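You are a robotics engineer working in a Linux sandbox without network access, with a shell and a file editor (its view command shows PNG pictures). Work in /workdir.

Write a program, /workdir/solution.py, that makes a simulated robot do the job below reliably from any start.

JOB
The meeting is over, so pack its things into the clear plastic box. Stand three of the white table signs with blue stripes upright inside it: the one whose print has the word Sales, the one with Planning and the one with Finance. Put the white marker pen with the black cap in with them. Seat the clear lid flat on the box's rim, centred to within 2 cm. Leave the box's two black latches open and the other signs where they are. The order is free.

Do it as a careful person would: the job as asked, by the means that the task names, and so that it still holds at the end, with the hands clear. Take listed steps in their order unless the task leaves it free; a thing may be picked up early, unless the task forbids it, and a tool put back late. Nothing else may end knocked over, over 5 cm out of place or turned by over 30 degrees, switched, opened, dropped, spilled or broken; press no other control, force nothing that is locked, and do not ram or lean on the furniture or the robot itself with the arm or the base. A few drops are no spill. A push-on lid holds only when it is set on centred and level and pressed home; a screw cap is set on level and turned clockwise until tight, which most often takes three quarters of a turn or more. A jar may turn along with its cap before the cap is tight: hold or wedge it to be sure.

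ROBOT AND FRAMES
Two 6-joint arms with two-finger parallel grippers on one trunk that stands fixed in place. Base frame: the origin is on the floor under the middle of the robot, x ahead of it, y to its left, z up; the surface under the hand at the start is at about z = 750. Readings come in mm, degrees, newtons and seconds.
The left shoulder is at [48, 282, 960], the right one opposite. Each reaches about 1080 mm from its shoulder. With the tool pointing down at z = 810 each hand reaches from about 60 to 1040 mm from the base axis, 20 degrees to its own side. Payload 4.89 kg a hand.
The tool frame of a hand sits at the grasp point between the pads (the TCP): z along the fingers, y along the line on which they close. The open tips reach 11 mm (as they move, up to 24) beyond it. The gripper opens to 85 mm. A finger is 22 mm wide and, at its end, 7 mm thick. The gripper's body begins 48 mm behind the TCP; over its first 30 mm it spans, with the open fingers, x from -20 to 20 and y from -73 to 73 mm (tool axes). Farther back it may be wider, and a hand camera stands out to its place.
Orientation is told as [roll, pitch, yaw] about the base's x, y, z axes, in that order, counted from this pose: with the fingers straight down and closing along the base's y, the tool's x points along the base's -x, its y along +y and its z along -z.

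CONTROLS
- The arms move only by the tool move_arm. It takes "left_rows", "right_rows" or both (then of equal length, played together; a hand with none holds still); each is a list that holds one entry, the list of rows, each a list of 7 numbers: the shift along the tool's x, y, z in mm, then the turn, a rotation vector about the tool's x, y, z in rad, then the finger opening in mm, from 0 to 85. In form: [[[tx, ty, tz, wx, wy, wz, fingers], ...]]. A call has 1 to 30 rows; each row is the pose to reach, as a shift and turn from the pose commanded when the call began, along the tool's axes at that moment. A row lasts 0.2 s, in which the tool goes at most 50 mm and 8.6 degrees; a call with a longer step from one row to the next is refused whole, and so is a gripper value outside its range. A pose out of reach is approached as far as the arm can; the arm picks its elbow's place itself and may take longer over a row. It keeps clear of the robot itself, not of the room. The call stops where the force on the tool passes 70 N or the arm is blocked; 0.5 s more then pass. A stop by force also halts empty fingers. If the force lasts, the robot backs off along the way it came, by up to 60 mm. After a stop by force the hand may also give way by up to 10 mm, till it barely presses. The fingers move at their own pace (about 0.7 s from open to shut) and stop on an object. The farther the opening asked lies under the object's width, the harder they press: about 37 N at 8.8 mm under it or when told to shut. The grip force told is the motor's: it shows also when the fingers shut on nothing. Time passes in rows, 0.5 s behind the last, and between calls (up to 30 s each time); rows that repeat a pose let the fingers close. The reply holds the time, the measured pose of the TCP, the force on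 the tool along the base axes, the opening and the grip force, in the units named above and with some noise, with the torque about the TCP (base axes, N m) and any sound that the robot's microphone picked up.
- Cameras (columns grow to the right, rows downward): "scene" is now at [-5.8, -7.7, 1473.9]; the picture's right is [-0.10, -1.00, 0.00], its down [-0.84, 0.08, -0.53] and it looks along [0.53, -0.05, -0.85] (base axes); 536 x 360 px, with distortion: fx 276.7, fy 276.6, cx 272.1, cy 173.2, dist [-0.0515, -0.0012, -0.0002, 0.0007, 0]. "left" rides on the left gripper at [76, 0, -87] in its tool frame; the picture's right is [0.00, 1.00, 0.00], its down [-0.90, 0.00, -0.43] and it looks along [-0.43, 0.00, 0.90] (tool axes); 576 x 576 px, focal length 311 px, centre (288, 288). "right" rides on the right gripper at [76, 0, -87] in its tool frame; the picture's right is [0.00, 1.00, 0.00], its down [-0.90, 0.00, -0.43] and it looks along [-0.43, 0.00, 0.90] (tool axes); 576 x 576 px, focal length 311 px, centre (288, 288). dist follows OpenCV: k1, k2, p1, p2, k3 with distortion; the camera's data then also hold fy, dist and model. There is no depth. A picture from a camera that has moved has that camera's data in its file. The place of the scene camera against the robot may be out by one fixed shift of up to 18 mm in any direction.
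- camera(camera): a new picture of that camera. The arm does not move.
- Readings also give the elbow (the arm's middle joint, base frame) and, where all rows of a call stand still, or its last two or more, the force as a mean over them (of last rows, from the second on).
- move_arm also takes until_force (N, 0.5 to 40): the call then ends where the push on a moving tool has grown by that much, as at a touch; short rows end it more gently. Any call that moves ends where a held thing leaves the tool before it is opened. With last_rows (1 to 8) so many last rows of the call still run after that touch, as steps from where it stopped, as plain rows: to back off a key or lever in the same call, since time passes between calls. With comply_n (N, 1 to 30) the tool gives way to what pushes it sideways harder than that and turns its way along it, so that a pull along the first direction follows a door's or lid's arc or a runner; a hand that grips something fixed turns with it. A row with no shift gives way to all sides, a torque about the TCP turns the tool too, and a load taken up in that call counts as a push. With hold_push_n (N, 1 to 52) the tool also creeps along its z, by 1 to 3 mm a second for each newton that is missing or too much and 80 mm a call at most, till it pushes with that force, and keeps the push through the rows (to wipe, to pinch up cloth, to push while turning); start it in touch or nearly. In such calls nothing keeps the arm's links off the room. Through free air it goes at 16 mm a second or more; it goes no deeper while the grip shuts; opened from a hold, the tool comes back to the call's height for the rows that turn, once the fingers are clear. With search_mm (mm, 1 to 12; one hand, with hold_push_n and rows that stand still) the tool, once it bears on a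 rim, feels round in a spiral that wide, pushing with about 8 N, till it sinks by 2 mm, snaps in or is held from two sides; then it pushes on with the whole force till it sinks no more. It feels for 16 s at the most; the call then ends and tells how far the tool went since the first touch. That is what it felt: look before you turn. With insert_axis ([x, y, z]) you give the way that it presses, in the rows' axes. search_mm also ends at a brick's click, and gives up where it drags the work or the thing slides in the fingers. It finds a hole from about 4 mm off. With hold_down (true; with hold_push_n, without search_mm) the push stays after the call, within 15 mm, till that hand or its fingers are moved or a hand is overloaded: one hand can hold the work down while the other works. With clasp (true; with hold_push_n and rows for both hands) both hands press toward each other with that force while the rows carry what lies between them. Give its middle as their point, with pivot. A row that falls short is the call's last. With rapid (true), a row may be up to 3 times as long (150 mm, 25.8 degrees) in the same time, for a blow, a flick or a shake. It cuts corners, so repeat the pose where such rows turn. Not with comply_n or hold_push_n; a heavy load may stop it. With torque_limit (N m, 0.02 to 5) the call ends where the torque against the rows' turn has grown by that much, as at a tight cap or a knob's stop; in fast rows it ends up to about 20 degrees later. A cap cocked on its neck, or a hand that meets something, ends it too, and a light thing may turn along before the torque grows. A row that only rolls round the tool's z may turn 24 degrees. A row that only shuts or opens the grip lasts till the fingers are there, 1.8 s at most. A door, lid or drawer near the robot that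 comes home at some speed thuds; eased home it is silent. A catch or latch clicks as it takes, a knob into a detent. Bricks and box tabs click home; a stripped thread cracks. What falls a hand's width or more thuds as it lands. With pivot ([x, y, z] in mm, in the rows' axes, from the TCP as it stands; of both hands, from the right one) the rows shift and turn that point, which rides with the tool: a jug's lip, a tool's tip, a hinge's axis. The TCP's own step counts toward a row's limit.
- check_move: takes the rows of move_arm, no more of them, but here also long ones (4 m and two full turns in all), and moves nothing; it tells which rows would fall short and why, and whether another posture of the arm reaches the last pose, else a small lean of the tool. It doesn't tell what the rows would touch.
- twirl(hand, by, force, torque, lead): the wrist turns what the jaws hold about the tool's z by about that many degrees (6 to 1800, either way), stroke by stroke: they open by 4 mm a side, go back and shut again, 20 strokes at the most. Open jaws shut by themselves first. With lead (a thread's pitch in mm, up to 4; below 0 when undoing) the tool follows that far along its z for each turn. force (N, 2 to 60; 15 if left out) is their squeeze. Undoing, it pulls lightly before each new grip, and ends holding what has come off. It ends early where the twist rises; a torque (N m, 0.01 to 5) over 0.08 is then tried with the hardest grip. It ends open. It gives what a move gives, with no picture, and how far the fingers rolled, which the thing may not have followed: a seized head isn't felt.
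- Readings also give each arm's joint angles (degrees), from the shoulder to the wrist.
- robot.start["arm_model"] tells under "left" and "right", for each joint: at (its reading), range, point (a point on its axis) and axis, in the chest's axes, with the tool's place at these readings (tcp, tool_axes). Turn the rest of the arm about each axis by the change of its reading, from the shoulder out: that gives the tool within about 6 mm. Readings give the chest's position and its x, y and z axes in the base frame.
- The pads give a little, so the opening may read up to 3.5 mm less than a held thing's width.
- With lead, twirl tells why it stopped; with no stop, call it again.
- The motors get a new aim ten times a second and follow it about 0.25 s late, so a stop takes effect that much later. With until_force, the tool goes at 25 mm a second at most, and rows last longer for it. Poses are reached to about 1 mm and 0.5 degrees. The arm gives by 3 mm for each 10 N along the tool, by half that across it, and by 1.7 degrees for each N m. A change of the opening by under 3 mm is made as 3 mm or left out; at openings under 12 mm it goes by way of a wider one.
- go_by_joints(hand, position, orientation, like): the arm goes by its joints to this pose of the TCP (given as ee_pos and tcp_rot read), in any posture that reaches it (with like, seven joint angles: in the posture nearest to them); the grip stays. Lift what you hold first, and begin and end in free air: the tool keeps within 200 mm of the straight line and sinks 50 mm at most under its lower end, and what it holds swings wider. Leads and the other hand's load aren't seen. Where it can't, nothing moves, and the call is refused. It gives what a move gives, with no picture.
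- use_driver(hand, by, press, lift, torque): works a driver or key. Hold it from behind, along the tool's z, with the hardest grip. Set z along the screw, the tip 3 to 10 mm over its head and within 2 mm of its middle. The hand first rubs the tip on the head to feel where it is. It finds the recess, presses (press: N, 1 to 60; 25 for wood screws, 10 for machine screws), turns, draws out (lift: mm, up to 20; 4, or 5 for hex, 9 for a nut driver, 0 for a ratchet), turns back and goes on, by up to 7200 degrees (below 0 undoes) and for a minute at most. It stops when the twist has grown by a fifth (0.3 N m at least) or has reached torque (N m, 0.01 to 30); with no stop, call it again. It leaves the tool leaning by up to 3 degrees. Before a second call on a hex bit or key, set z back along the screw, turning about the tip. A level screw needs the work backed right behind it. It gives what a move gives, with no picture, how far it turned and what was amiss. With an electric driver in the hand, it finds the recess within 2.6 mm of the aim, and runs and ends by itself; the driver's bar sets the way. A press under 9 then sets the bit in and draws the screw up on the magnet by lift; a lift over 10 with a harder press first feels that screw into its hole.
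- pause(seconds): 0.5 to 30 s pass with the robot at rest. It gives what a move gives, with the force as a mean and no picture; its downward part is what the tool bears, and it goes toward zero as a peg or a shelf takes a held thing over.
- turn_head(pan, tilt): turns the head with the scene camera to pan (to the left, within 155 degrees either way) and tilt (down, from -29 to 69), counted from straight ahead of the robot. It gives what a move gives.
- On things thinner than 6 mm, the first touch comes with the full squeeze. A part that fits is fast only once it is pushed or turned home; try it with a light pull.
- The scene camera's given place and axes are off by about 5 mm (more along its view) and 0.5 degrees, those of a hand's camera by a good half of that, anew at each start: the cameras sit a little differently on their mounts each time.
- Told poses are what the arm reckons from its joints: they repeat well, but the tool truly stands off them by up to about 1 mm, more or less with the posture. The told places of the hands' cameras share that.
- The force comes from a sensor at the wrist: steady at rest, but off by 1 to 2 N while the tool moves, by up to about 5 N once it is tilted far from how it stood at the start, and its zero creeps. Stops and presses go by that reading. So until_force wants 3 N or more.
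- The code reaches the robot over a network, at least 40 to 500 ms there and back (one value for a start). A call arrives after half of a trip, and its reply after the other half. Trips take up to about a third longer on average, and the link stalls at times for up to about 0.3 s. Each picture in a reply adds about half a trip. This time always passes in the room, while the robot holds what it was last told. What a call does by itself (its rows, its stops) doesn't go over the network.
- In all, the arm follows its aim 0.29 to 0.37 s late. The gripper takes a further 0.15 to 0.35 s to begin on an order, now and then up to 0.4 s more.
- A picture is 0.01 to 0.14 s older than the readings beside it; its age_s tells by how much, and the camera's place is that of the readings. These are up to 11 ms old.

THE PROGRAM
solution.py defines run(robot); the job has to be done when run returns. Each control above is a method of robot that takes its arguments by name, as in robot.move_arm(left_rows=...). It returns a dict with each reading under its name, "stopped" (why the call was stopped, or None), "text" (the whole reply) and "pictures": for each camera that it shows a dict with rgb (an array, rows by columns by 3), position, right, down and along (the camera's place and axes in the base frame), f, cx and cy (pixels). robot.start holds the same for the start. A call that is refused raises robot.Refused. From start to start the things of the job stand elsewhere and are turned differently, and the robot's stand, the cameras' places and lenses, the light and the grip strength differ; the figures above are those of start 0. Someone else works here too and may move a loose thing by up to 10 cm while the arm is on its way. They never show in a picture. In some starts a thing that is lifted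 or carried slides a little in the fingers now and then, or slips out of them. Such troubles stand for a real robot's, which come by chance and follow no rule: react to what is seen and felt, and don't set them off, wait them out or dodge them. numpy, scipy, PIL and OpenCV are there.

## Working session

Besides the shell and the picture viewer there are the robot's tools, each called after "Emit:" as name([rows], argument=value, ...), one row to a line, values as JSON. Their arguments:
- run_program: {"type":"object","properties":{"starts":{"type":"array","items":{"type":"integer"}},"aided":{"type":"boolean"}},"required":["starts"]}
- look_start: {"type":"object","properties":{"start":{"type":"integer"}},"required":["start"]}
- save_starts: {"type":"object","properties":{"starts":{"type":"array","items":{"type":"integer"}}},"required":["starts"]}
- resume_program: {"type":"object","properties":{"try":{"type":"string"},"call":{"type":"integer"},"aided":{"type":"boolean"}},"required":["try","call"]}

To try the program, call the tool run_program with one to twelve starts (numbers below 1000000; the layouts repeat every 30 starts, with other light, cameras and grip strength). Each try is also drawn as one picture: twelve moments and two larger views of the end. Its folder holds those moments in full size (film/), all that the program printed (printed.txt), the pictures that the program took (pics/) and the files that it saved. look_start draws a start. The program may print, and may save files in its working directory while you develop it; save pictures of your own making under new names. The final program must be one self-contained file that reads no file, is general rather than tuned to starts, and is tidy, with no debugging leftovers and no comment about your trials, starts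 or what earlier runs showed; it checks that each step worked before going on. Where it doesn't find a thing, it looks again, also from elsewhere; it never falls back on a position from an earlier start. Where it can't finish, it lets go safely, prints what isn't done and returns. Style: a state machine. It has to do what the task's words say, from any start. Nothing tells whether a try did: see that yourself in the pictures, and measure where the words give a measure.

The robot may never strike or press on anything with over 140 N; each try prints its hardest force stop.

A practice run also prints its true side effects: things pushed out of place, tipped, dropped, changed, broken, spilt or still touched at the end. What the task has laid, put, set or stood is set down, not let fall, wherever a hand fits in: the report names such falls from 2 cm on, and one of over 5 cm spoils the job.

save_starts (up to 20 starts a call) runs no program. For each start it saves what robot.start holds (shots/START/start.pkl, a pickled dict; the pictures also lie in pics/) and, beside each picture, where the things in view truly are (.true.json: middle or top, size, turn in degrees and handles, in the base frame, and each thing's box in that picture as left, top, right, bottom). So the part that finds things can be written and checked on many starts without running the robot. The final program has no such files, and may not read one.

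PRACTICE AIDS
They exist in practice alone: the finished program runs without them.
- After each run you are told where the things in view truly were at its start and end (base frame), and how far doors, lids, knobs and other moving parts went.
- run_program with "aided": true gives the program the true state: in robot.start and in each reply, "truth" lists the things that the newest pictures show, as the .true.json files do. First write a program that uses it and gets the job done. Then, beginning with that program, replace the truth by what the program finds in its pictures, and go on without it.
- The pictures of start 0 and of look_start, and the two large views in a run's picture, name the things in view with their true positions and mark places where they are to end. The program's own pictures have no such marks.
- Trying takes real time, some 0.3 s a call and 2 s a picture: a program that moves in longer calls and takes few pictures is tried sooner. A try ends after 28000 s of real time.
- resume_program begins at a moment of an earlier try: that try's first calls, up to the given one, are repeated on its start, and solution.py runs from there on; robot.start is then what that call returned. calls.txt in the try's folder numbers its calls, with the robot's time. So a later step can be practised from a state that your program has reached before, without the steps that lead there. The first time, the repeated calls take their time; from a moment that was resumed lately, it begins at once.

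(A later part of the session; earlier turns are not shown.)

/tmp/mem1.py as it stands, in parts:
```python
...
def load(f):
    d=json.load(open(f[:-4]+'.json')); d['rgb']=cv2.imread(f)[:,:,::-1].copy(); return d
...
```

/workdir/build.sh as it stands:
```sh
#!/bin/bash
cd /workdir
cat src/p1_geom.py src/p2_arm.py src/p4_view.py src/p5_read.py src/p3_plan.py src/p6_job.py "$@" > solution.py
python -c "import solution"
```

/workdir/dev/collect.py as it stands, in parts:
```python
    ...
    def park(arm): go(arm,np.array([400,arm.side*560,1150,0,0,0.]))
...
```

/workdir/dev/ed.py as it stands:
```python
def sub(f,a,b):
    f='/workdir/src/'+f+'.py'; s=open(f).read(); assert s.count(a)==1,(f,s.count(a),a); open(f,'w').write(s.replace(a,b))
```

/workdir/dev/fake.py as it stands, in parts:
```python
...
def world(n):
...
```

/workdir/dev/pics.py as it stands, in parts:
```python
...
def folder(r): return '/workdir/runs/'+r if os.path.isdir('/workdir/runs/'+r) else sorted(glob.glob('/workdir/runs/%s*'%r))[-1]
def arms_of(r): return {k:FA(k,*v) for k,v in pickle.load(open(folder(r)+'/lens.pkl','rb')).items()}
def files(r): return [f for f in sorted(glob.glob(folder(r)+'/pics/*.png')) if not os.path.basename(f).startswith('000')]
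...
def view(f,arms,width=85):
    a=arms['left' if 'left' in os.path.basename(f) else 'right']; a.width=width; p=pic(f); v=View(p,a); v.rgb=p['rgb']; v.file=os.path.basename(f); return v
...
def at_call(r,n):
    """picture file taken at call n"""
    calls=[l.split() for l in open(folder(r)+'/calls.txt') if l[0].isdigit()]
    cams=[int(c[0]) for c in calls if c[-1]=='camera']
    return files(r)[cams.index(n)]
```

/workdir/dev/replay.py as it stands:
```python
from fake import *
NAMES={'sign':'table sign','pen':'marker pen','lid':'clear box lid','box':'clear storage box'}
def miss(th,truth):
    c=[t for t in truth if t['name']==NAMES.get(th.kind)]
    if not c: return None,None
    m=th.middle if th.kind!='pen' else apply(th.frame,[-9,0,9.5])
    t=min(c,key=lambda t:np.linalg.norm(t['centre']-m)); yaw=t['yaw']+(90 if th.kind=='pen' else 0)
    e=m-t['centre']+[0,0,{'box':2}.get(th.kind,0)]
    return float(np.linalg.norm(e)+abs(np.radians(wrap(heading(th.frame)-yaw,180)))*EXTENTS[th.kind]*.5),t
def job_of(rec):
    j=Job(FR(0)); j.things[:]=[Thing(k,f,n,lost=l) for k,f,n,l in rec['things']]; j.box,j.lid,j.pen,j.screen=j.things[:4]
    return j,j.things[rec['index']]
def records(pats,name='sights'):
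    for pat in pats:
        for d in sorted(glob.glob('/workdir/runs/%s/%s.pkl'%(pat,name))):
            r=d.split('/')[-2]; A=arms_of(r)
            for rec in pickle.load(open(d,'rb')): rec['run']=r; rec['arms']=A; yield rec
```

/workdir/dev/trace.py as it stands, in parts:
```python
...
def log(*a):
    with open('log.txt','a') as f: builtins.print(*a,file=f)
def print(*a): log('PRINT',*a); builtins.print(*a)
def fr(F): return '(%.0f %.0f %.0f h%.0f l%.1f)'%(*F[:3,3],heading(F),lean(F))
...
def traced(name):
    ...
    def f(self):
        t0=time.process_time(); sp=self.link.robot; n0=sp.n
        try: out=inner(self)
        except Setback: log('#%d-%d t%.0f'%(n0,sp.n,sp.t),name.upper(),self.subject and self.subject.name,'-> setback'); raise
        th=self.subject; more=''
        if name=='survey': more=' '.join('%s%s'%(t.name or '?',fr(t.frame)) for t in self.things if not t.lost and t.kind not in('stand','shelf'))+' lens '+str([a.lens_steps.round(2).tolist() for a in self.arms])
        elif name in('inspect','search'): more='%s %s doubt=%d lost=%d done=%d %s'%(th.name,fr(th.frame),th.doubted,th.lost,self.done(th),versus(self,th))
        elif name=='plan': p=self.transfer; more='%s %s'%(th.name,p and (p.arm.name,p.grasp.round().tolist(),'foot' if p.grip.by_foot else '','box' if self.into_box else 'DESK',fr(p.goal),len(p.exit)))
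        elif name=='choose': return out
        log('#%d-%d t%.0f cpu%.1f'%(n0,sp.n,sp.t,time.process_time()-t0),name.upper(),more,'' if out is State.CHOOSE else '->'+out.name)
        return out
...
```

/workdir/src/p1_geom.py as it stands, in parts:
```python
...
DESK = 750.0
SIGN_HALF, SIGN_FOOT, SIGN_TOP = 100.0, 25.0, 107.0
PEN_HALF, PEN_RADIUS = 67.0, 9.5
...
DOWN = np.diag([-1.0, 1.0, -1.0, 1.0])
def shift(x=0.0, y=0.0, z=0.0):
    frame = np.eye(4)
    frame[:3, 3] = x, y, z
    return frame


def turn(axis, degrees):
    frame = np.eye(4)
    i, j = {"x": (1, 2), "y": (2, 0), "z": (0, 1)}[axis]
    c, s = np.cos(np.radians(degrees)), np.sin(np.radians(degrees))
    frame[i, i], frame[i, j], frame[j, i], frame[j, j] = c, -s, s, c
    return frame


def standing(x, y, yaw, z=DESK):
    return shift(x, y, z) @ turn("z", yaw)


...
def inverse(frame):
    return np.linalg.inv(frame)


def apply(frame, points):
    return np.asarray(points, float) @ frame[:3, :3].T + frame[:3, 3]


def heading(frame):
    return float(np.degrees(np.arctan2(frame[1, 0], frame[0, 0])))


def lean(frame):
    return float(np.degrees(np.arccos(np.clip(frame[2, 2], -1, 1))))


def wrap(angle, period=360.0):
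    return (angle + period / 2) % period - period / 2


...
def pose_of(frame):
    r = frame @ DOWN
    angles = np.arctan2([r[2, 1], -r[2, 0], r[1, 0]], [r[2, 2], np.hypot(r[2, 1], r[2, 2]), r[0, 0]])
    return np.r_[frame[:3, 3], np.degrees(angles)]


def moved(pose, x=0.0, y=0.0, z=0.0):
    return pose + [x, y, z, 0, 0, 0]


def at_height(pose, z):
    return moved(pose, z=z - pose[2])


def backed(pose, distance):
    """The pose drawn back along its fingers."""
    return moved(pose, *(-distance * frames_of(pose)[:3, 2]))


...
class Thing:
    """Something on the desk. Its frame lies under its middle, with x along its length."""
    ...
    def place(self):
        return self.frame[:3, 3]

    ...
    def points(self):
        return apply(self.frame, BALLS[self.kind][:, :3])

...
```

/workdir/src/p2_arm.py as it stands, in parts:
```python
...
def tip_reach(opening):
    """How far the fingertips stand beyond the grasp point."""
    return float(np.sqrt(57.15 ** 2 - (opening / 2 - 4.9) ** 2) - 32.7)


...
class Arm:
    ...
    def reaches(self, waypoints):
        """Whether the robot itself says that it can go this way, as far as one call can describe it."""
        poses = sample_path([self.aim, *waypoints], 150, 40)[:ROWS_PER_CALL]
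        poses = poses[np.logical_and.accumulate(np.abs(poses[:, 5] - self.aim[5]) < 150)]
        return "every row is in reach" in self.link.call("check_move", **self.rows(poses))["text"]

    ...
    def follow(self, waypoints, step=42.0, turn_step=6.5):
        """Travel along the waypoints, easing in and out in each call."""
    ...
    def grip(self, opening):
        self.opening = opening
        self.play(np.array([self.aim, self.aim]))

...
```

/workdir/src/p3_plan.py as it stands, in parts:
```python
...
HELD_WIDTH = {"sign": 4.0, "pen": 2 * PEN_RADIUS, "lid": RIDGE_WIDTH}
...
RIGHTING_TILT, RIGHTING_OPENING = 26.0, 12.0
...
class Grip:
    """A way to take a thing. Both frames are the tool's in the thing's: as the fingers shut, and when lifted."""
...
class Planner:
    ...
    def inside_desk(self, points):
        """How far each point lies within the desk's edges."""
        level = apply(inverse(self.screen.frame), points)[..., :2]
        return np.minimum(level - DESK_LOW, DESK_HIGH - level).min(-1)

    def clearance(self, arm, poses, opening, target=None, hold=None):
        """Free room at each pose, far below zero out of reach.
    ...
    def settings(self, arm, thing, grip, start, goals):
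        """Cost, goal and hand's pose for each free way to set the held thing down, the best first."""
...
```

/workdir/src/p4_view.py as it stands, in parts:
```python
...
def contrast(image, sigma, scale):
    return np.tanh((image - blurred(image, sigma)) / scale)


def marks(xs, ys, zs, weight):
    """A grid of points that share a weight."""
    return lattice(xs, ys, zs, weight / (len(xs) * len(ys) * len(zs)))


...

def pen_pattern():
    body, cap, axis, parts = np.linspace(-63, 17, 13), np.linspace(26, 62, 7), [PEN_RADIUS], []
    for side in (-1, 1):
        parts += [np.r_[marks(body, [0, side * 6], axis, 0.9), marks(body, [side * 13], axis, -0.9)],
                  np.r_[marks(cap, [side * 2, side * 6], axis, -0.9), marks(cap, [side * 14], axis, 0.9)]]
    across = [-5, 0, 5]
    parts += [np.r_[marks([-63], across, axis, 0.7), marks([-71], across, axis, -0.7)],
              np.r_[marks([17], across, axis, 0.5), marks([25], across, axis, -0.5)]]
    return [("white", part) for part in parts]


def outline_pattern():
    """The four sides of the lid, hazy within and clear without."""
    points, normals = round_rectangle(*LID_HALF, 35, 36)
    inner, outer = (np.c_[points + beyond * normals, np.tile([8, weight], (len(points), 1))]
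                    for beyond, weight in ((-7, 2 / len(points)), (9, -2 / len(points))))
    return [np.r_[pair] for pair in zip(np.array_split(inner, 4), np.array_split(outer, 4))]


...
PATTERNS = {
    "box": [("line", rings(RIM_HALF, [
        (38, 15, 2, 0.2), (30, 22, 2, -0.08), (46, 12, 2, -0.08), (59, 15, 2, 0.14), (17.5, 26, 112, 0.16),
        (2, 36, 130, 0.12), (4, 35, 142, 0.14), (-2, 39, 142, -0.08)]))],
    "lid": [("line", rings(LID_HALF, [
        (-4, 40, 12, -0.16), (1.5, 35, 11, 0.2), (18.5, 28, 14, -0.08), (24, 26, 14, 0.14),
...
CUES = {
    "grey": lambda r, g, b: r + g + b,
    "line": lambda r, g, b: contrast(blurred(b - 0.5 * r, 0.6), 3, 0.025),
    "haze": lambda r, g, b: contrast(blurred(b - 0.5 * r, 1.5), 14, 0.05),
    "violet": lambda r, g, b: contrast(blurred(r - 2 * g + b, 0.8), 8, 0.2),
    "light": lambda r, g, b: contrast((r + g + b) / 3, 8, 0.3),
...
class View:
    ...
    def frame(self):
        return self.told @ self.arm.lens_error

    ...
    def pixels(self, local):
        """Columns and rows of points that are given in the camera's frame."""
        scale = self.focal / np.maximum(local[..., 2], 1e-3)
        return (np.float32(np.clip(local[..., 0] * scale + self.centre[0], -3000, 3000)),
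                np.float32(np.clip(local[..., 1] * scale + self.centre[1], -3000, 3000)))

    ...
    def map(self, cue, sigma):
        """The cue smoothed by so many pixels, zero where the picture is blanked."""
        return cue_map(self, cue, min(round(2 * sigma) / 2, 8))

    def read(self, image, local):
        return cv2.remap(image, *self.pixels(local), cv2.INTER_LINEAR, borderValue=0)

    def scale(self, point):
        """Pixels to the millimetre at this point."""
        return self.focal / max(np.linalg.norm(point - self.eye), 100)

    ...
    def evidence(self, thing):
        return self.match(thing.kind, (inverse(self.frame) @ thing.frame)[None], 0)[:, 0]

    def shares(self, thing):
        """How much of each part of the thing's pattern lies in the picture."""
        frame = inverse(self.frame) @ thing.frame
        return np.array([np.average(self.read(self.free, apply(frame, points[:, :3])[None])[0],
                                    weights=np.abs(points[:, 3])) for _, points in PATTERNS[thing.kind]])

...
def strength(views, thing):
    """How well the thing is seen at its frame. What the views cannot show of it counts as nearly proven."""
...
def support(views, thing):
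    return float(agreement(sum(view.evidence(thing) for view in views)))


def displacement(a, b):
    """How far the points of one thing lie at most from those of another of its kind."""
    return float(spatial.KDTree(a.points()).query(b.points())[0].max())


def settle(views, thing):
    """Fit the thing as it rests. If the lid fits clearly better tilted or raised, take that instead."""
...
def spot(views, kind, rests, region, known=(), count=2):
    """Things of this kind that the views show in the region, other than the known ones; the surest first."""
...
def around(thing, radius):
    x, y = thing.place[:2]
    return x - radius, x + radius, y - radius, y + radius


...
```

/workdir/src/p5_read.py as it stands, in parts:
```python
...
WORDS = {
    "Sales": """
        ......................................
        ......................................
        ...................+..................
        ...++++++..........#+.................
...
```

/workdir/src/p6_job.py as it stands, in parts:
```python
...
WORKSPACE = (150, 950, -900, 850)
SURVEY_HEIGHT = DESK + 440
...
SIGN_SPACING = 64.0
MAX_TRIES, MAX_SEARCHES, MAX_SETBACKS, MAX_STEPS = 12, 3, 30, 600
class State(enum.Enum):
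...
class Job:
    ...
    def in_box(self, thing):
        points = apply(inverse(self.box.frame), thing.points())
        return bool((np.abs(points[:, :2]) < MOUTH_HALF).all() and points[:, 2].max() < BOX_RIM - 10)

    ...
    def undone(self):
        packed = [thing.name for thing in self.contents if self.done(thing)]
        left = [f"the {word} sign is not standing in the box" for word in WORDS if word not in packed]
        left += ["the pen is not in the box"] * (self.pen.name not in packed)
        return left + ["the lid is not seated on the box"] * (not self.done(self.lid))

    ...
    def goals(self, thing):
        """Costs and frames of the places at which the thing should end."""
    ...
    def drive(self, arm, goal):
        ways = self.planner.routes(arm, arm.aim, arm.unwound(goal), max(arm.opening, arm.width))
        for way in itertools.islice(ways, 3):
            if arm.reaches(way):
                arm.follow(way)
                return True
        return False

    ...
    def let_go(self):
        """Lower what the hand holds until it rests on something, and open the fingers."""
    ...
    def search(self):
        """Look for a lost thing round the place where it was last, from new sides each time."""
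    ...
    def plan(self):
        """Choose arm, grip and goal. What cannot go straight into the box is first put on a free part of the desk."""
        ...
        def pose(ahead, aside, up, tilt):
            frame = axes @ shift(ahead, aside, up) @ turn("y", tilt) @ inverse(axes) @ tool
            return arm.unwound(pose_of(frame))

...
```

View /tmp/m.png

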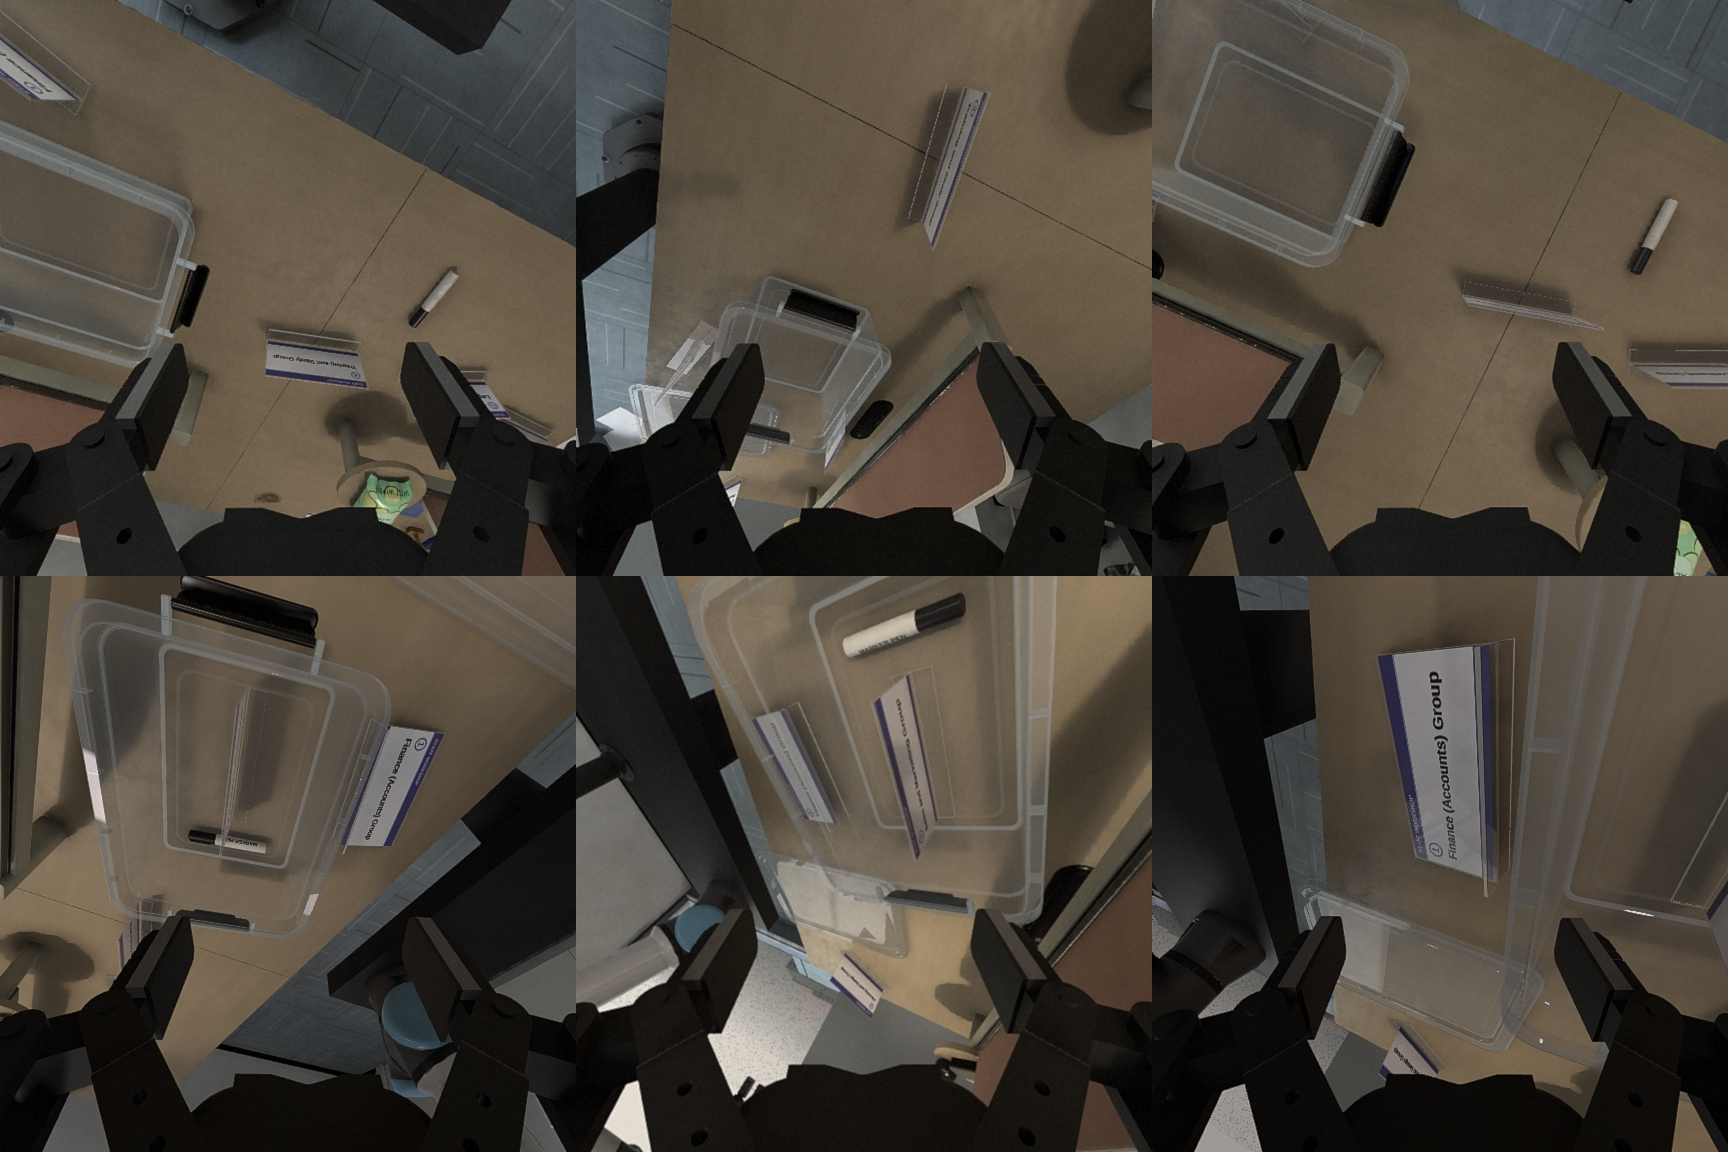

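```bash
cd /workdir && cat > /tmp/t22.py <<'EOF'
from replay import *
for rec in records(['036_start7'],'reds'):
    if rec['things'][rec['index']][0]!='pen': continue
    V=[view(at_call(rec['run'],n),rec['arms']) for _,_,n in rec['views']]
    j,th=job_of(rec)
    true=Thing('pen',standing(479,758,180)); settle(V,true)
    t=time.process_time()
    print(rec['n'],len(V),np.round(rec['region']),fr(true.frame),'sup %.2f str %.2f'%(support(V,true),strength(V,true)),[(fr(o.frame),round(support(V,o),2),round(strength(V,o),2)) for o in spot(V,'pen',[shift(z=DESK)],rec['region'],[],3)],round(time.process_time()-t,1))
EOF
./py /tmp/t22.py
```

```text
85 4 [287. 887. -25. 575.] (451 752 750 h180 l0.0) sup 0.19 str 0.10 [('(566 394 750 h12 l0.0)', 0.44, 0.11)] 0.8
102 8 [287. 887. -25. 575.] (451 753 750 h179 l0.0) sup 0.31 str 0.08 [('(707 281 750 h-154 l0.0)', 0.59, 0.07), ('(562 394 750 h13 l0.0)', 0.49, 0.06)] 1.4
120 12 [287. 887. -25. 575.] (451 753 750 h179 l0.0) sup 0.48 str 0.08 [('(612 271 750 h-8 l0.0)', 0.79, 0.07), ('(506 31 750 h103 l0.0)', 0.63, 0.06), ('(503 172 750 h-100 l0.0)', 0.57, 0.05)] 1.3
150 9 [ 150  950 -900  850] (452 755 750 h-178 l0.0) sup 0.52 str 0.13 [('(947 -158 750 h-133 l0.0)', 0.67, 0.14), ('(857 -57 750 h58 l0.0)', 0.59, 0.11), ('(498 757 750 h3 l0.0)', 0.59, 0.15)] 1.3
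184 10 [ 150  950 -900  850] (182 417 750 h-1 l0.0) sup 0.01 str 0.00 [('(660 -182 750 h-67 l0.0)', 0.77, 0.1), ('(567 -155 750 h-16 l0.0)', 0.67, 0.1), ('(615 -697 750 h-125 l0.0)', 0.53, 0.11)] 1.9
218 10 [ 150  950 -900  850] (482 748 750 h-172 l0.0) sup -0.02 str -0.02 [('(821 -67 750 h-110 l0.0)', 0.77, 0.1), ('(647 -25 750 h169 l0.0)', 0.69, 0.09)] 2.0
252 10 [ 150  950 -900  850] (450 757 750 h180 l0.0) sup 0.39 str 0.17 [('(938 -135 750 h106 l0.0)', 0.72, 0.12), ('(722 209 750 h-100 l0.0)', 0.59, 0.09)] 1.9
```

```bash
cd /workdir && cat > /tmp/t22.py <<'EOF'
from replay import *
ims=[]
for rec in records(['036_start7'],'reds'):
    if rec['things'][rec['index']][0]!='pen' or rec['n'] not in (150,184): continue
    V=[view(at_call(rec['run'],n),rec['arms']) for _,_,n in rec['views']]
    true=Thing('pen',standing(497,758,0)); settle(V,true)
    print(rec['n'],fr(true.frame),'sup %.2f str %.2f'%(support(V,true),strength(V,true)))
    for v in V:
        if v.shares(true).mean()>.05:
            print('   ',v.file,v.shares(true).mean().round(2),round(v.scale(true.middle),2),v.evidence(true))
            c,r=v.pixels(apply(inverse(v.frame),true.middle)); 
            a=cv2.getRectSubPix(v.rgb[...,::-1].copy(),(130,130),(float(c),float(r))); b=cv2.getRectSubPix(np.uint8(127+127*v.map('white',0)),(130,130),(float(c),float(r)))
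            ims.append(cv2.resize(np.vstack([a,cv2.cvtColor(b,cv2.COLOR_GRAY2BGR)]),None,fx=2,fy=2))
cv2.imwrite('/tmp/m.png',np.hstack(ims[:7]))
EOF
./py /tmp/t22.py
```

```text
150 (498 757 750 h2 l0.0) sup 0.61 str 0.15
    151_left.png 1.0 0.46 [1.07 0.17 0.41 0.69 0.75 0.56]
    158_left.png 1.0 0.48 [ 1.35 -0.04  0.62  0.73  0.4   0.78]
    164_left.png 1.0 0.38 [ 0.58 -0.04  0.05  0.79  0.46  0.81]
    173_right.png 1.0 0.23 [ 0.04 -0.03  0.01  0.31  0.26  0.64]
184 (497 758 750 h3 l0.0) sup -0.10 str -0.05
    192_left.png 1.0 0.44 [ 0.91 -0.18  0.51  0.76  0.61  0.81]
    198_left.png 0.65 0.33 [ 0.06 -0.11 -0.01  0.54  0.    0.63]
    207_right.png 0.54 0.2 [ 0.03 -0.17  0.01  0.   -0.01  0.11]
```

View /tmp/m.png

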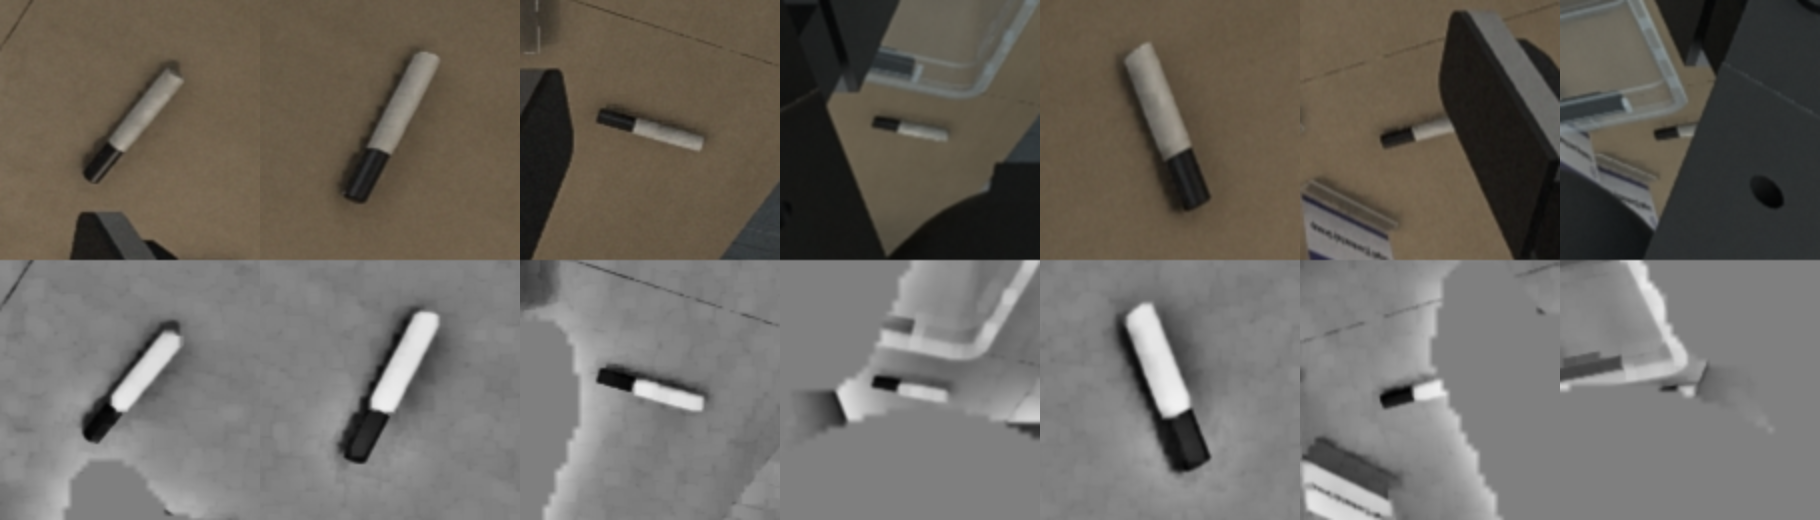

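```bash
cd /workdir && cat > /tmp/pendata.py <<'EOF'
from replay import *
out=[]
def truepen(truth):
    T=[t for t in truth if t['name']=='marker pen']
    return T[0] if T else None
for d in sorted(glob.glob('/workdir/runs/03[2-6]_start*/lens.pkl')+glob.glob('/workdir/runs/027_start*/lens.pkl')):
    r=d.split('/')[-2]
    l=next(l for l in open(folder(r)+'/log.txt') if 'SURVEY' in l); m=re.search(r'pen\((\S+) (\S+) 750 h(\S+)',l)
    out.append(dict(kind='survey',run=r,files=files(r)[:10],pose=[float(x) for x in m.groups()],z=750,region=WORKSPACE,signs=[]))
for name in ('reds','sights'):
  for rec in records(['03[2-6]_start*'],name):
    if rec['things'][rec['index']][0]!='pen': continue
    t=truepen(rec['truth'])
    if t is None or t['centre'][2]>770: continue
    fs=[at_call(rec['run'],n) for _,_,n in rec['views']] if name=='reds' else [at_call(rec['run'],rec['n'])]
    if name=='sights' and rec['state']!='inspect': continue
    h=t['yaw']+90; A=rec['arms']; V=[view(f,A) for f in fs]; best=None
    for hh in (h,h+180):
        p=Thing('pen',standing(*t['centre'][:2],hh,750 if t['centre'][2]<762 else 754)@shift(9)); s=sum(v.evidence(p) for v in V).mean()
        if best is None or s>best[0]: best=(s,p)
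    p=best[1]; region=rec['region'] if name=='reds' else around(p,115)
    if not(region[0]<p.place[0]<region[1] and region[2]<p.place[1]<region[3]): continue
    out.append(dict(kind=name,run=rec['run'],files=fs,pose=[*p.place[:2],heading(p.frame)],z=p.place[2],region=region))
pickle.dump(out,open('/tmp/pencases.pkl','wb'))
import collections; print(collections.Counter((o['kind'],o['z']) for o in out))
EOF
./py /tmp/pendata.py; cat > /tmp/t23.py <<'EOF'
from replay import *
C=pickle.load(open('/tmp/pencases.pkl','rb'))
def pat(merge,capcue,far=14):
    body, cap, axis, parts = np.linspace(-63, 17, 13), np.linspace(26, 62, 7), [PEN_RADIUS], []
    caps=[]
    for side in (-1, 1):
        parts += [('white',np.r_[marks(body, [0, side * 6], axis, 0.9), marks(body, [side * 13], axis, -0.9)])]
        caps+=[np.r_[marks(cap, [side * 2, side * 6], axis, -0.9), marks(cap, [side * far], axis, 0.9)]]
    if merge: caps=[np.concatenate(caps)*[1,1,1,.5]]
    parts+=[(capcue,c) for c in caps]
    across = [-5, 0, 5]
    return parts+[('white',np.r_[marks([-63], across, axis, 0.7), marks([-71], across, axis, -0.7)]),
              ('white',np.r_[marks([17], across, axis, 0.5), marks([25], across, axis, -0.5)])]
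CUES['dark']=lambda r,g,b: contrast((r+g+b)/3,14,0.4)
VAR={'P0':pat(0,'white'),'P1':pat(1,'white'),'P2':pat(0,'dark'),'P3':pat(1,'dark'),'P4':pat(1,'light')}
R={k:[] for k in VAR}
for c in C[int(sys.argv[1])::2]:
    A=arms_of(c['run']); V=[view(f,A) for f in c['files']]
    for k,p in VAR.items():
        PATTERNS['pen']=p
        true=Thing('pen',standing(*c['pose'],c['z'])); settle(V,true)
        false=[o for o in spot(V,'pen',[shift(z=c['z'])],c['region'],[],3) if displacement(o,true)>12 or abs(wrap(heading(o.frame)-heading(true.frame)))>90]
        R[k].append((c['kind'],c['run'],c['z'],support(V,true),strength(V,true),max([support(V,o) for o in false]+[0]),max([strength(V,o) for o in false]+[0]),displacement(true,Thing('pen',standing(*c['pose'],c['z'])))))
pickle.dump(R,open('/tmp/R%s.pkl'%sys.argv[1],'wb'))
EOF
export OMP_NUM_THREADS=1; (timeout 560 ./py /tmp/t23.py 0 & timeout 560 ./py /tmp/t23.py 1; wait); cat > /tmp/t24.py <<'EOF'
import pickle,numpy as np
A,B=[pickle.load(open('/tmp/R%d.pkl'%i,'rb')) for i in (0,1)]
np.set_printoptions(precision=2,suppress=True,linewidth=200)
for kind in ('survey','reds','sights'):
    for k in A:
        r=np.array([x[3:] for x in A[k]+B[k] if x[0]==kind])
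        print(kind,k,len(r),'true str',np.sort(r[:,1])[:5],'med %.2f'%np.median(r[:,1]),'false str',np.sort(r[:,3])[-3:],'sup ratio',np.sort(r[:,0]/np.maximum(r[:,2],.01))[:4],'err %.1f'%np.median(r[:,4]))
EOF
python /tmp/t24.py
```

```text
Traceback (most recent call last):
  File "/tmp/pendata.py", line 9, in <module>
    out.append(dict(kind='survey',run=r,files=files(r)[:10],pose=[float(x) for x in m.groups()],z=750,region=WORKSPACE,signs=[]))
                                                                                    ^^^^^^^^
AttributeError: 'NoneType' object has no attribute 'groups'
Traceback (most recent call last):
  File "/tmp/t23.py", line 2, in <module>
    C=pickle.load(open('/tmp/pencases.pkl','rb'))
                  ~~~~^^^^^^^^^^^^^^^^^^^^^^^^^^
FileNotFoundError: [Errno 2] No such file or directory: '/tmp/pencases.pkl'
Traceback (most recent call last):
  File "/tmp/t23.py", line 2, in <module>
    C=pickle.load(open('/tmp/pencases.pkl','rb'))
                  ~~~~^^^^^^^^^^^^^^^^^^^^^^^^^^
FileNotFoundError: [Errno 2] No such file or directory: '/tmp/pencases.pkl'
Traceback (most recent call last):
  File "/tmp/t24.py", line 2, in <module>
    A,B=[pickle.load(open('/tmp/R%d.pkl'%i,'rb')) for i in (0,1)]
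                     ~~~~^^^^^^^^^^^^^^^^^^^^^^^
FileNotFoundError: [Errno 2] No such file or directory: '/tmp/R0.pkl'
```

```bash
cd /workdir && for d in runs/03[2-6]_start* runs/027_start*; do l=$(grep -m1 SURVEY $d/log.txt); case "$l" in *"pen("*) ;; "") ;; *) echo $d; grep -c SURVEY $d/log.txt;; esac; done
python - <<'EOF'
s=open('/tmp/pendata.py').read()
a=s.index("    l=next(l for"); b=s.index("for name in")
s=s[:a]+"    w=world(int(r.split('start')[1]))\n    out.append(dict(kind='survey',run=r,files=files(r)[:10],pose=[*w.pen.place[:2],0],z=750,region=WORKSPACE))\n"+s[b:]
open('/tmp/pendata.py','w').write(s)
EOF
./py /tmp/pendata.py; export OMP_NUM_THREADS=1; (./py /tmp/t23.py 0 & ./py /tmp/t23.py 1; wait); python /tmp/t24.py
```

```text
runs/032_start0
2
runs/032_start1
4
runs/032_start3
6
runs/032_start4
2
runs/032_start5
2
runs/032_start6
2
runs/032_start7
6
runs/032_start8
2
runs/033_start10
2
runs/033_start11
2
runs/033_start12
2
runs/033_start13
2
runs/033_start14
2
runs/033_start15
2
runs/033_start2
2
runs/033_start9
2
runs/034_start0
5
runs/034_start1
4
runs/034_start4
2
runs/034_start5
2
runs/034_start6
3
runs/034_start7
2
runs/035_start29
2
runs/035_start30
2
runs/035_start31
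1
runs/035_start32
2
runs/035_start33
2
runs/035_start34
2
runs/035_start35
2
runs/035_start36
2
runs/035_start37
2
runs/035_start38
2
runs/035_start39
1
runs/035_start40
1
runs/036_start0
6
runs/036_start1
6
runs/036_start12
6
runs/036_start4
2
runs/036_start5
2
runs/036_start6
2
runs/036_start7
6
runs/036_start9
2
runs/027_start16
2
runs/027_start18
2
runs/027_start21
2
runs/027_start24
2
runs/027_start25
5
runs/027_start26
2
runs/027_start27
2
runs/027_start28
2
Counter({('sights', np.float64(754.0)): 93, ('survey', 750): 47, ('sights', np.float64(750.0)): 42, ('reds', np.float64(750.0)): 17, ('reds', np.float64(754.0)): 13})
survey P0 47 true str [0.26 0.3  0.31 0.31 0.31] med 0.40 false str [0.2  0.2  0.26] sup ratio [1.53 1.58 1.59 1.82] err 2.1
survey P1 47 true str [0.33 0.35 0.36 0.37 0.4 ] med 0.46 false str [0.19 0.25 0.26] sup ratio [1.86 1.88 2.02 2.05] err 1.9
survey P2 47 true str [0.35 0.36 0.37 0.37 0.38] med 0.47 false str [0.2  0.2  0.26] sup ratio [1.78 1.87 1.87 1.9 ] err 1.8
survey P3 47 true str [0.4  0.43 0.44 0.47 0.47] med 0.53 false str [0.23 0.25 0.26] sup ratio [2.07 2.09 2.16 2.23] err 1.6
survey P4 47 true str [0.46 0.47 0.47 0.48 0.48] med 0.58 false str [0.2  0.24 0.27] sup ratio [2.05 2.1  2.18 2.28] err 1.8
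reds P0 30 true str [-0.05  0.12  0.15  0.18  0.19] med 0.32 false str [0.22 0.22 0.31] sup ratio [-0.13  0.46  0.56  0.56] err 2.5
reds P1 30 true str [0.19 0.23 0.25 0.25 0.28] med 0.38 false str [0.22 0.22 0.29] sup ratio [0.53 0.7  0.7  1.01] err 2.3
reds P2 30 true str [0.02 0.03 0.14 0.14 0.2 ] med 0.35 false str [0.22 0.22 0.33] sup ratio [-0.09  0.04  0.57  0.57] err 2.2
reds P3 30 true str [0.23 0.24 0.25 0.27 0.3 ] med 0.39 false str [0.24 0.24 0.3 ] sup ratio [0.64 0.64 0.69 0.95] err 2.2
reds P4 30 true str [0.22 0.24 0.24 0.27 0.33] med 0.40 false str [0.21 0.22 0.24] sup ratio [0.66 0.73 0.73 0.94] err 2.2
sights P0 135 true str [0.   0.02 0.04 0.05 0.13] med 0.64 false str [0.36 0.39 0.68] sup ratio [0. 0. 0. 0.] err 2.2
sights P1 135 true str [-0.01  0.01  0.05  0.14  0.14] med 0.73 false str [0.36 0.38 0.71] sup ratio [-0.03  0.    0.    0.  ] err 2.0
sights P2 135 true str [-0.    0.03  0.04  0.05  0.14] med 0.61 false str [0.36 0.4  0.51] sup ratio [-0.02 -0.    0.    0.  ] err 2.1
sights P3 135 true str [-0.01  0.02  0.05  0.14  0.15] med 0.75 false str [0.37 0.39 0.62] sup ratio [-0.05  0.    0.    0.  ] err 2.0
sights P4 135 true str [-0.01  0.02  0.06  0.14  0.15] med 0.76 false str [0.38 0.42 0.73] sup ratio [-0.03  0.    0.    0.  ] err 1.9
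```

```bash
cd /workdir && cat > /tmp/e7.py <<'EOF'
from ed import sub
V='p4_view'
s=open('/workdir/src/p4_view.py').read()
a=s.index('def pen_pattern'); b=s.index('def outline_pattern')
s=s[:a]+'''def pen_pattern():
    """Both sides of the barrel, its two ends, and the cap, beside which a shadow may lie."""
    body, cap, across, axis = np.linspace(-63, 17, 13), np.linspace(26, 62, 7), [-5, 0, 5], [PEN_RADIUS]
    parts = [np.r_[marks(body, [0, side * 6], axis, 0.9), marks(body, [side * 13], axis, -0.9)] for side in (-1, 1)]
    parts += [np.r_[marks([-63], across, axis, 0.7), marks([-71], across, axis, -0.7)],
              np.r_[marks([17], across, axis, 0.5), marks([25], across, axis, -0.5)]]
    return [("white", part) for part in parts] + [
        ("light", np.r_[marks(cap, [-6, -2, 2, 6], axis, -0.9), marks(cap, [-14, 14], axis, 0.9)])]


'''+s[b:]
open('/workdir/src/p4_view.py','w').write(s)
EOF
./py /tmp/e7.py; cat > /tmp/t25.py <<'EOF'
from replay import *
rec=[r for r in records(['036_start9']) if r['n']==347][0]
j,th=job_of(rec); th.frame=rec['result']
for a in j.arms: a.aim=a.park.copy()
print(fr(inverse(j.box.frame)@th.frame), 'desk',j.planner.inside_desk(th.points()).min())
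res=[]
for along, flip, pitch in itertools.product((0, -30, 30, -60, 60, -80, 80,-92,92), (0, 180), (0, -15, 15, -30, 30)):
    hand=turn("z", flip) @ turn("y", pitch) @ DOWN
    for side, roll in itertools.product((-1, 1), (-45,-40,-30,-20,-10,0, 10, 20, 30,40,45,50)):
        overlap = 14 - 11 * np.sin(np.radians(abs(pitch)))
        edge = shift(along, side * (SIGN_FOOT - overlap / 2), 2) @ turn("x", -90 * side)
        pads = hand @ shift(z=overlap / 2 - tip_reach(4))
        F=th.frame@edge @ turn("x", -side * roll) @ pads
        if F[2,2]>-.3: continue
        for a in j.arms:
            res.append((j.planner.clearance(a,pose_of(F),24,th)[0],a.name,along,flip,pitch,side,roll,pose_of(F).round().tolist()))
res.sort(key=lambda r:-r[0])
seen=set()
for r in res:
    if (r[6]) not in seen: seen.add(r[6]); print('%.1f'%r[0],*r[1:])
EOF
./py /tmp/t25.py
```

```text
(-34 179 24 h-177 l103.0) desk -52.84142099511199
26.8 left -92 180 15 1 -30 [397.0, 159.0, 806.0, -44.0, 11.0, 100.0]
26.0 left -92 0 -15 1 -20 [400.0, 160.0, 808.0, 34.0, -13.0, -78.0]
21.8 left 92 0 30 1 -40 [463.0, -29.0, 805.0, 57.0, 18.0, -45.0]
13.1 left 0 0 0 1 -45 [428.0, 67.0, 801.0, 58.0, -0.0, -70.0]
9.8 left -92 0 -15 1 -10 [402.0, 161.0, 810.0, 24.0, -14.0, -76.0]
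-5.2 left -92 0 -30 1 0 [403.0, 167.0, 811.0, 15.0, -29.0, -77.0]
-9.8 left -92 180 30 1 10 [406.0, 168.0, 812.0, -3.0, 30.0, 108.0]
-12.0 left -60 0 -30 1 20 [420.0, 138.0, 811.0, -8.0, -30.0, -66.0]
-17.5 left 80 0 0 1 45 [478.0, 0.0, 806.0, -32.0, -0.0, -70.0]
-19.3 left 92 0 0 1 30 [478.0, -13.0, 808.0, -17.0, -0.0, -70.0]
-19.9 left -80 0 -30 1 40 [418.0, 159.0, 810.0, -30.0, -26.0, -55.0]
-20.6 left -30 0 -30 1 50 [438.0, 113.0, 808.0, -41.0, -24.0, -51.0]
```

```bash
cd /workdir && cat > /tmp/e8.py <<'EOF'
from ed import sub
V='p4_view'; J='p6_job'; P='p3_plan'
sub(P,'(0, -30, 30, -60, 60, -80, 80), (0, 180), (0, -15, 15, -30, 30, -42, 42)):','(0, -30, 30, -60, 60, -80, 80, -90, 90), (0, 180), (0, -15, 15, -30, 30, -42, 42)):')
sub(P,'itertools.product((-1, 1), (0, 10, 20, 30)) if','itertools.product((-1, 1), (0, 10, 20, 30, -10, -20)) if')
sub(P,'''            yield Grip(cost + roll / 2.2, 30.0, edge @ turn("x", -side * roll) @ pads, edge @ pads, by_foot=True)
''','''            reach = edge @ turn("x", -side * roll) @ pads
            yield Grip(cost + max(roll / 2.2, -roll), 30.0, reach, edge @ pads, by_foot=True)
''')
sub(P,'''    setting: np.ndarray = None
''','''    setting: np.ndarray = None
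    barred: list = field(default_factory=list)  # setting poses that the robot says it cannot reach

    def retreat(self, start, over):
        """The way of the opened hand from where it let go; it slides off a foot before it rises."""
        return [backed(start, 25), backed(start, 50), moved(backed(start, 50), z=170)] if self.grip.by_foot else [over]
''')
sub(J,'''        state = State.START
        for step in itertools.count():
            if state is not State.FINISH and (step > MAX_STEPS or self.setbacks > MAX_SETBACKS):
                state = State.FINISH
            try:
                state = getattr(self, state.name.lower())()
            except Setback as setback:
                print("Setback:", setback)
                self.setbacks += 1
                state = State.RECOVER
            if state is State.DONE:
                return
''','''        state, steps, setbacks = State.START, 0, 0
        while state is not State.DONE:
            steps += 1
            if steps > MAX_STEPS or setbacks > MAX_SETBACKS:
                state = State.FINISH
            try:
                state = getattr(self, state.name.lower())()
            except Exception as setback:
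                print(f"Setback in {state.name}: {setback}")
                setbacks += 1
                state = State.DONE if state is State.FINISH else State.RECOVER
        left = self.undone()
        print("Not done: " + "; ".join(left) + "." if left else "All is packed and the lid is seated.")
''')
sub(J,'self.surveys = self.setbacks = 0','self.surveys = 0')
sub(J,'''        """Put down what is still held, take the hands clear, and say what is not done."""
        try:
            if self.arm.holding:
                self.let_go()
            self.arm.load = None
            if not self.drive(self.arm, self.arm.park):
                self.arm.follow([at_height(self.arm.aim, SURVEY_HEIGHT)], 20)
        except Setback as setback:
            print("The hand could not be parked:", setback)
        left = self.undone()
        print("Not done: " + "; ".join(left) + "." if left else "All is packed and the lid is seated.")
        return State.DONE
''','''        """Put down what is still held, and take the hands clear."""
        if self.arm.holding:
            self.let_go()
        self.arm.load = None
        if not self.drive(self.arm, self.arm.park):
            self.arm.follow([at_height(self.arm.aim, SURVEY_HEIGHT)], 20)
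        return State.DONE
''')
sub(J,'''        return self.in_box(thing) and (thing is self.pen or lean(local) < 5)
''','''        if thing is self.pen:
            return self.in_box(thing)
        ends = apply(local, [(-SIGN_HALF, 0, 0), (SIGN_HALF, 0, 0)])[:, 1]
        in_line = np.abs(ends - SIGN_SPACING * round(ends.mean() / SIGN_SPACING)).max() < 14
        return self.stands_in_box(thing) and (in_line or all(map(self.stands_in_box, self.wanted_signs)))
''')
sub(J,'''    def done(self, thing):
''','''    def stands_in_box(self, sign):
        return self.in_box(sign) and lean(sign.frame) < 5

    def done(self, thing):
        """Whether the thing was set down and seen in its place. A sign must also leave room for the others."""
''')
sub(J,'''not (self.in_box(other) and lean(other.frame) < 5))''','''not self.stands_in_box(other))''')
sub(J,'''        """False for what would lie in the desk, and for a lid that reaches down into the box or floats beside it."""
        if thing.lowest < DESK - 15:
''','''        """False for what would lie in the desk or on its head, and for a lid that dips into the box or floats."""
        if thing.lowest < DESK - 15 or lean(thing.frame) > 150:
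''')
sub(J,'''            if seen is None:
                continue
''','''            if seen is None:
                if self.mixed_up(thing, view):
                    return State.CHOOSE
                continue
''')
sub(J,'''    # ---- moves
''','''    def mixed_up(self, thing, view):
        """If another of the three signs is found in this one's place, change their names over."""
        word = read(view, thing) if thing.name in WORDS else None
        for other in self.wanted_signs:
            if other is not thing and other.name == word:
                other.name, thing.name = thing.name, other.name
                other.placed = thing.placed = other.placed and thing.placed
                other.doubted = thing.doubted = True
                return True
        return False

    # ---- moves
''')
sub(J,'''        arm.follow([plan.hover], 25)
        self.way_out''','''        arm.follow([plan.hover], 25)
        if not arm.reaches([plan.grasp, *plan.exit]):
            return State.CHOOSE
        self.way_out''')
sub(J,'''        if not -2.5 < arm.width - HELD_WIDTH[thing.kind] < 3:
''','''        if not -2.5 < arm.width - HELD_WIDTH[thing.kind] < (6 if plan.grip.by_foot else 3):
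''')
sub(J,'''        arm.load, arm.load_width, self.way_out = thing, arm.width, plan.exit[-1:]
''','''        arm.load, arm.load_width, self.way_out = thing, min(arm.width, HELD_WIDTH[thing.kind]), plan.exit[-1:]
''')
sub(J,'''        ways = ((goal, setting, way)
                for _, goal, setting in self.planner.settings(arm, thing, plan.grip, arm.aim, self.goals(thing))[:12]
''','''        options = self.planner.settings(arm, thing, plan.grip, arm.aim, self.goals(thing))
        options = [option for option in options
                   if all(np.linalg.norm(option[2][:3] - pose[:3]) > 80 for pose in plan.barred)]
        ways = ((goal, setting, way) for _, goal, setting in options[:20]
''')
sub(J,'''        arm.follow(way, 24, 5)
''','''        arm.follow(way, 24, 5)
        if not arm.reaches([plan.setting, *plan.retreat(plan.setting, arm.aim)]):
            plan.barred.append(plan.setting)
            return State.CARRY
''')
sub(J,'''        if plan.grip.by_foot:
            arm.grip(RIGHTING_OPENING)
            arm.follow([backed(arm.aim, 25)], 4)
            arm.follow([backed(arm.aim, 25)], 15)
            self.way_out = [moved(arm.aim, z=170)]
        else:
            arm.grip(plan.grip.opening - 4)
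        arm.follow(self.way_out, 25)
        self.way_out = []
''','''        self.way_out = plan.retreat(arm.aim, self.way_out[0])
        arm.grip(RIGHTING_OPENING if plan.grip.by_foot else plan.grip.opening - 4)
        for speed in (4, 15, 25) if plan.grip.by_foot else (25,):
            arm.follow(self.way_out[:1], speed)
            self.way_out.pop(0)
''')
sub(J,'''        way, self.way_out = self.way_out, []
        arm.follow(way or [moved(arm.aim, z=30)], 20)
''','''        rise = 30 if arm.aim[2] < SURVEY_HEIGHT else 0
        ways = [self.way_out] + [[moved(arm.aim, x, y, rise)] for x, y in ((0, 0), (30, 0), (0, 30), (0, -30))]
        self.way_out = []
        arm.follow(next((way for way in ways if way and arm.reaches(way)), ways[1]), 20)
''')
EOF
./py /tmp/e8.py && python - <<'EOF'
s=open('/workdir/dev/trace.py').read()
s=s.replace("""'-> setback'); raise
""","""'-> setback'); raise
        except Exception: log(traceback.format_exc()); raise
""")
open('/workdir/dev/trace.py','w').write(s)
EOF
./build.sh dev/trace.py && sed -n '/def carry/,/def hook_lid/p' src/p6_job.py && cat /tmp/t7.py | head -40
```

```text
    def carry(self):
        """Bring the thing over its goal, and see that the box is still there."""
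        plan, thing, arm = self.transfer, self.subject, self.arm
        options = self.planner.settings(arm, thing, plan.grip, arm.aim, self.goals(thing))
        options = [option for option in options
                   if all(np.linalg.norm(option[2][:3] - pose[:3]) > 80 for pose in plan.barred)]
        ways = ((goal, setting, way) for _, goal, setting in options[:20]
                for way in self.planner.carries(arm, thing, plan.grip.hold, arm.aim, goal, setting)
                if arm.reaches(way))
        plan.goal, plan.setting, way = next(ways, (None, None, None))
        if way is None:
            raise Setback(f"there is no free way for the {thing.name}")
        arm.follow(way, 24, 5)
        if not arm.reaches([plan.setting, *plan.retreat(plan.setting, arm.aim)]):
            plan.barred.append(plan.setting)
            return State.CARRY
        if self.into_box:
            view = View(arm.picture(), arm)
            seen = self.sight(self.box, view)
            if seen and displacement(seen, self.box) > 8 and support([view], seen) > support([view], self.box) + 0.08:
                self.update(self.box, seen.frame)
                return State.CARRY
        return State.SET_DOWN

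    def set_down(self):
        """Lower the thing until it rests, let go and draw back."""
        plan, thing, arm = self.transfer, self.subject, self.arm
        self.way_out = [arm.aim]
        if thing is self.lid and self.into_box:
            self.hook_lid()
        elif not arm.feel(moved(plan.setting, z=9)):
            arm.feel(moved(plan.setting, z=-12), step=1.5)
        if arm.aim[2] - plan.setting[2] > 35:
            raise Setback(f"the {thing.name} met something above its place")
        arm.load = None
        thing.frame, thing.placed, thing.doubted = plan.goal, True, True
        if self.into_box:
            last = thing is not self.lid and all(other.placed for other in self.contents)
            for other in [self.box] + self.wanted_signs * last:
                other.doubted = True
        self.way_out = plan.retreat(arm.aim, self.way_out[0])
        arm.grip(RIGHTING_OPENING if plan.grip.by_foot else plan.grip.opening - 4)
        for speed in (4, 15, 25) if plan.grip.by_foot else (25,):
            arm.follow(self.way_out[:1], speed)
            self.way_out.pop(0)
        return State.CHOOSE

    def hook_lid(self):
from fake import *
import sys
rng=np.random.default_rng(0)
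for n in (map(int,sys.argv[1:]) if sys.argv[1:] else range(30)):
    j=world(n); out=[]
    for name in ['pen','Sales','Planning','Finance','lid']:
        th=j.by[name]; t0=time.time(); j.subject=th
        if name=='lid':
            j.packed=lambda:True
        st=j.plan(); p=j.transfer
        if p is None: out.append('%s NONE'%name); continue
        out.append('%s %s%s%s r%.0f,%.0f y%+.0f x%d %.1fs'%(name[:3],p.arm.name[0],'' if j.into_box else ' DESK',' SNUG'*(p.opening<p.grip.opening),*p.grasp[3:5],p.setting[5]-p.grasp[5],len(p.exit),time.time()-t0))
        th.frame=p.goal; th.placed=True
    print(n,' | '.join(out))
```

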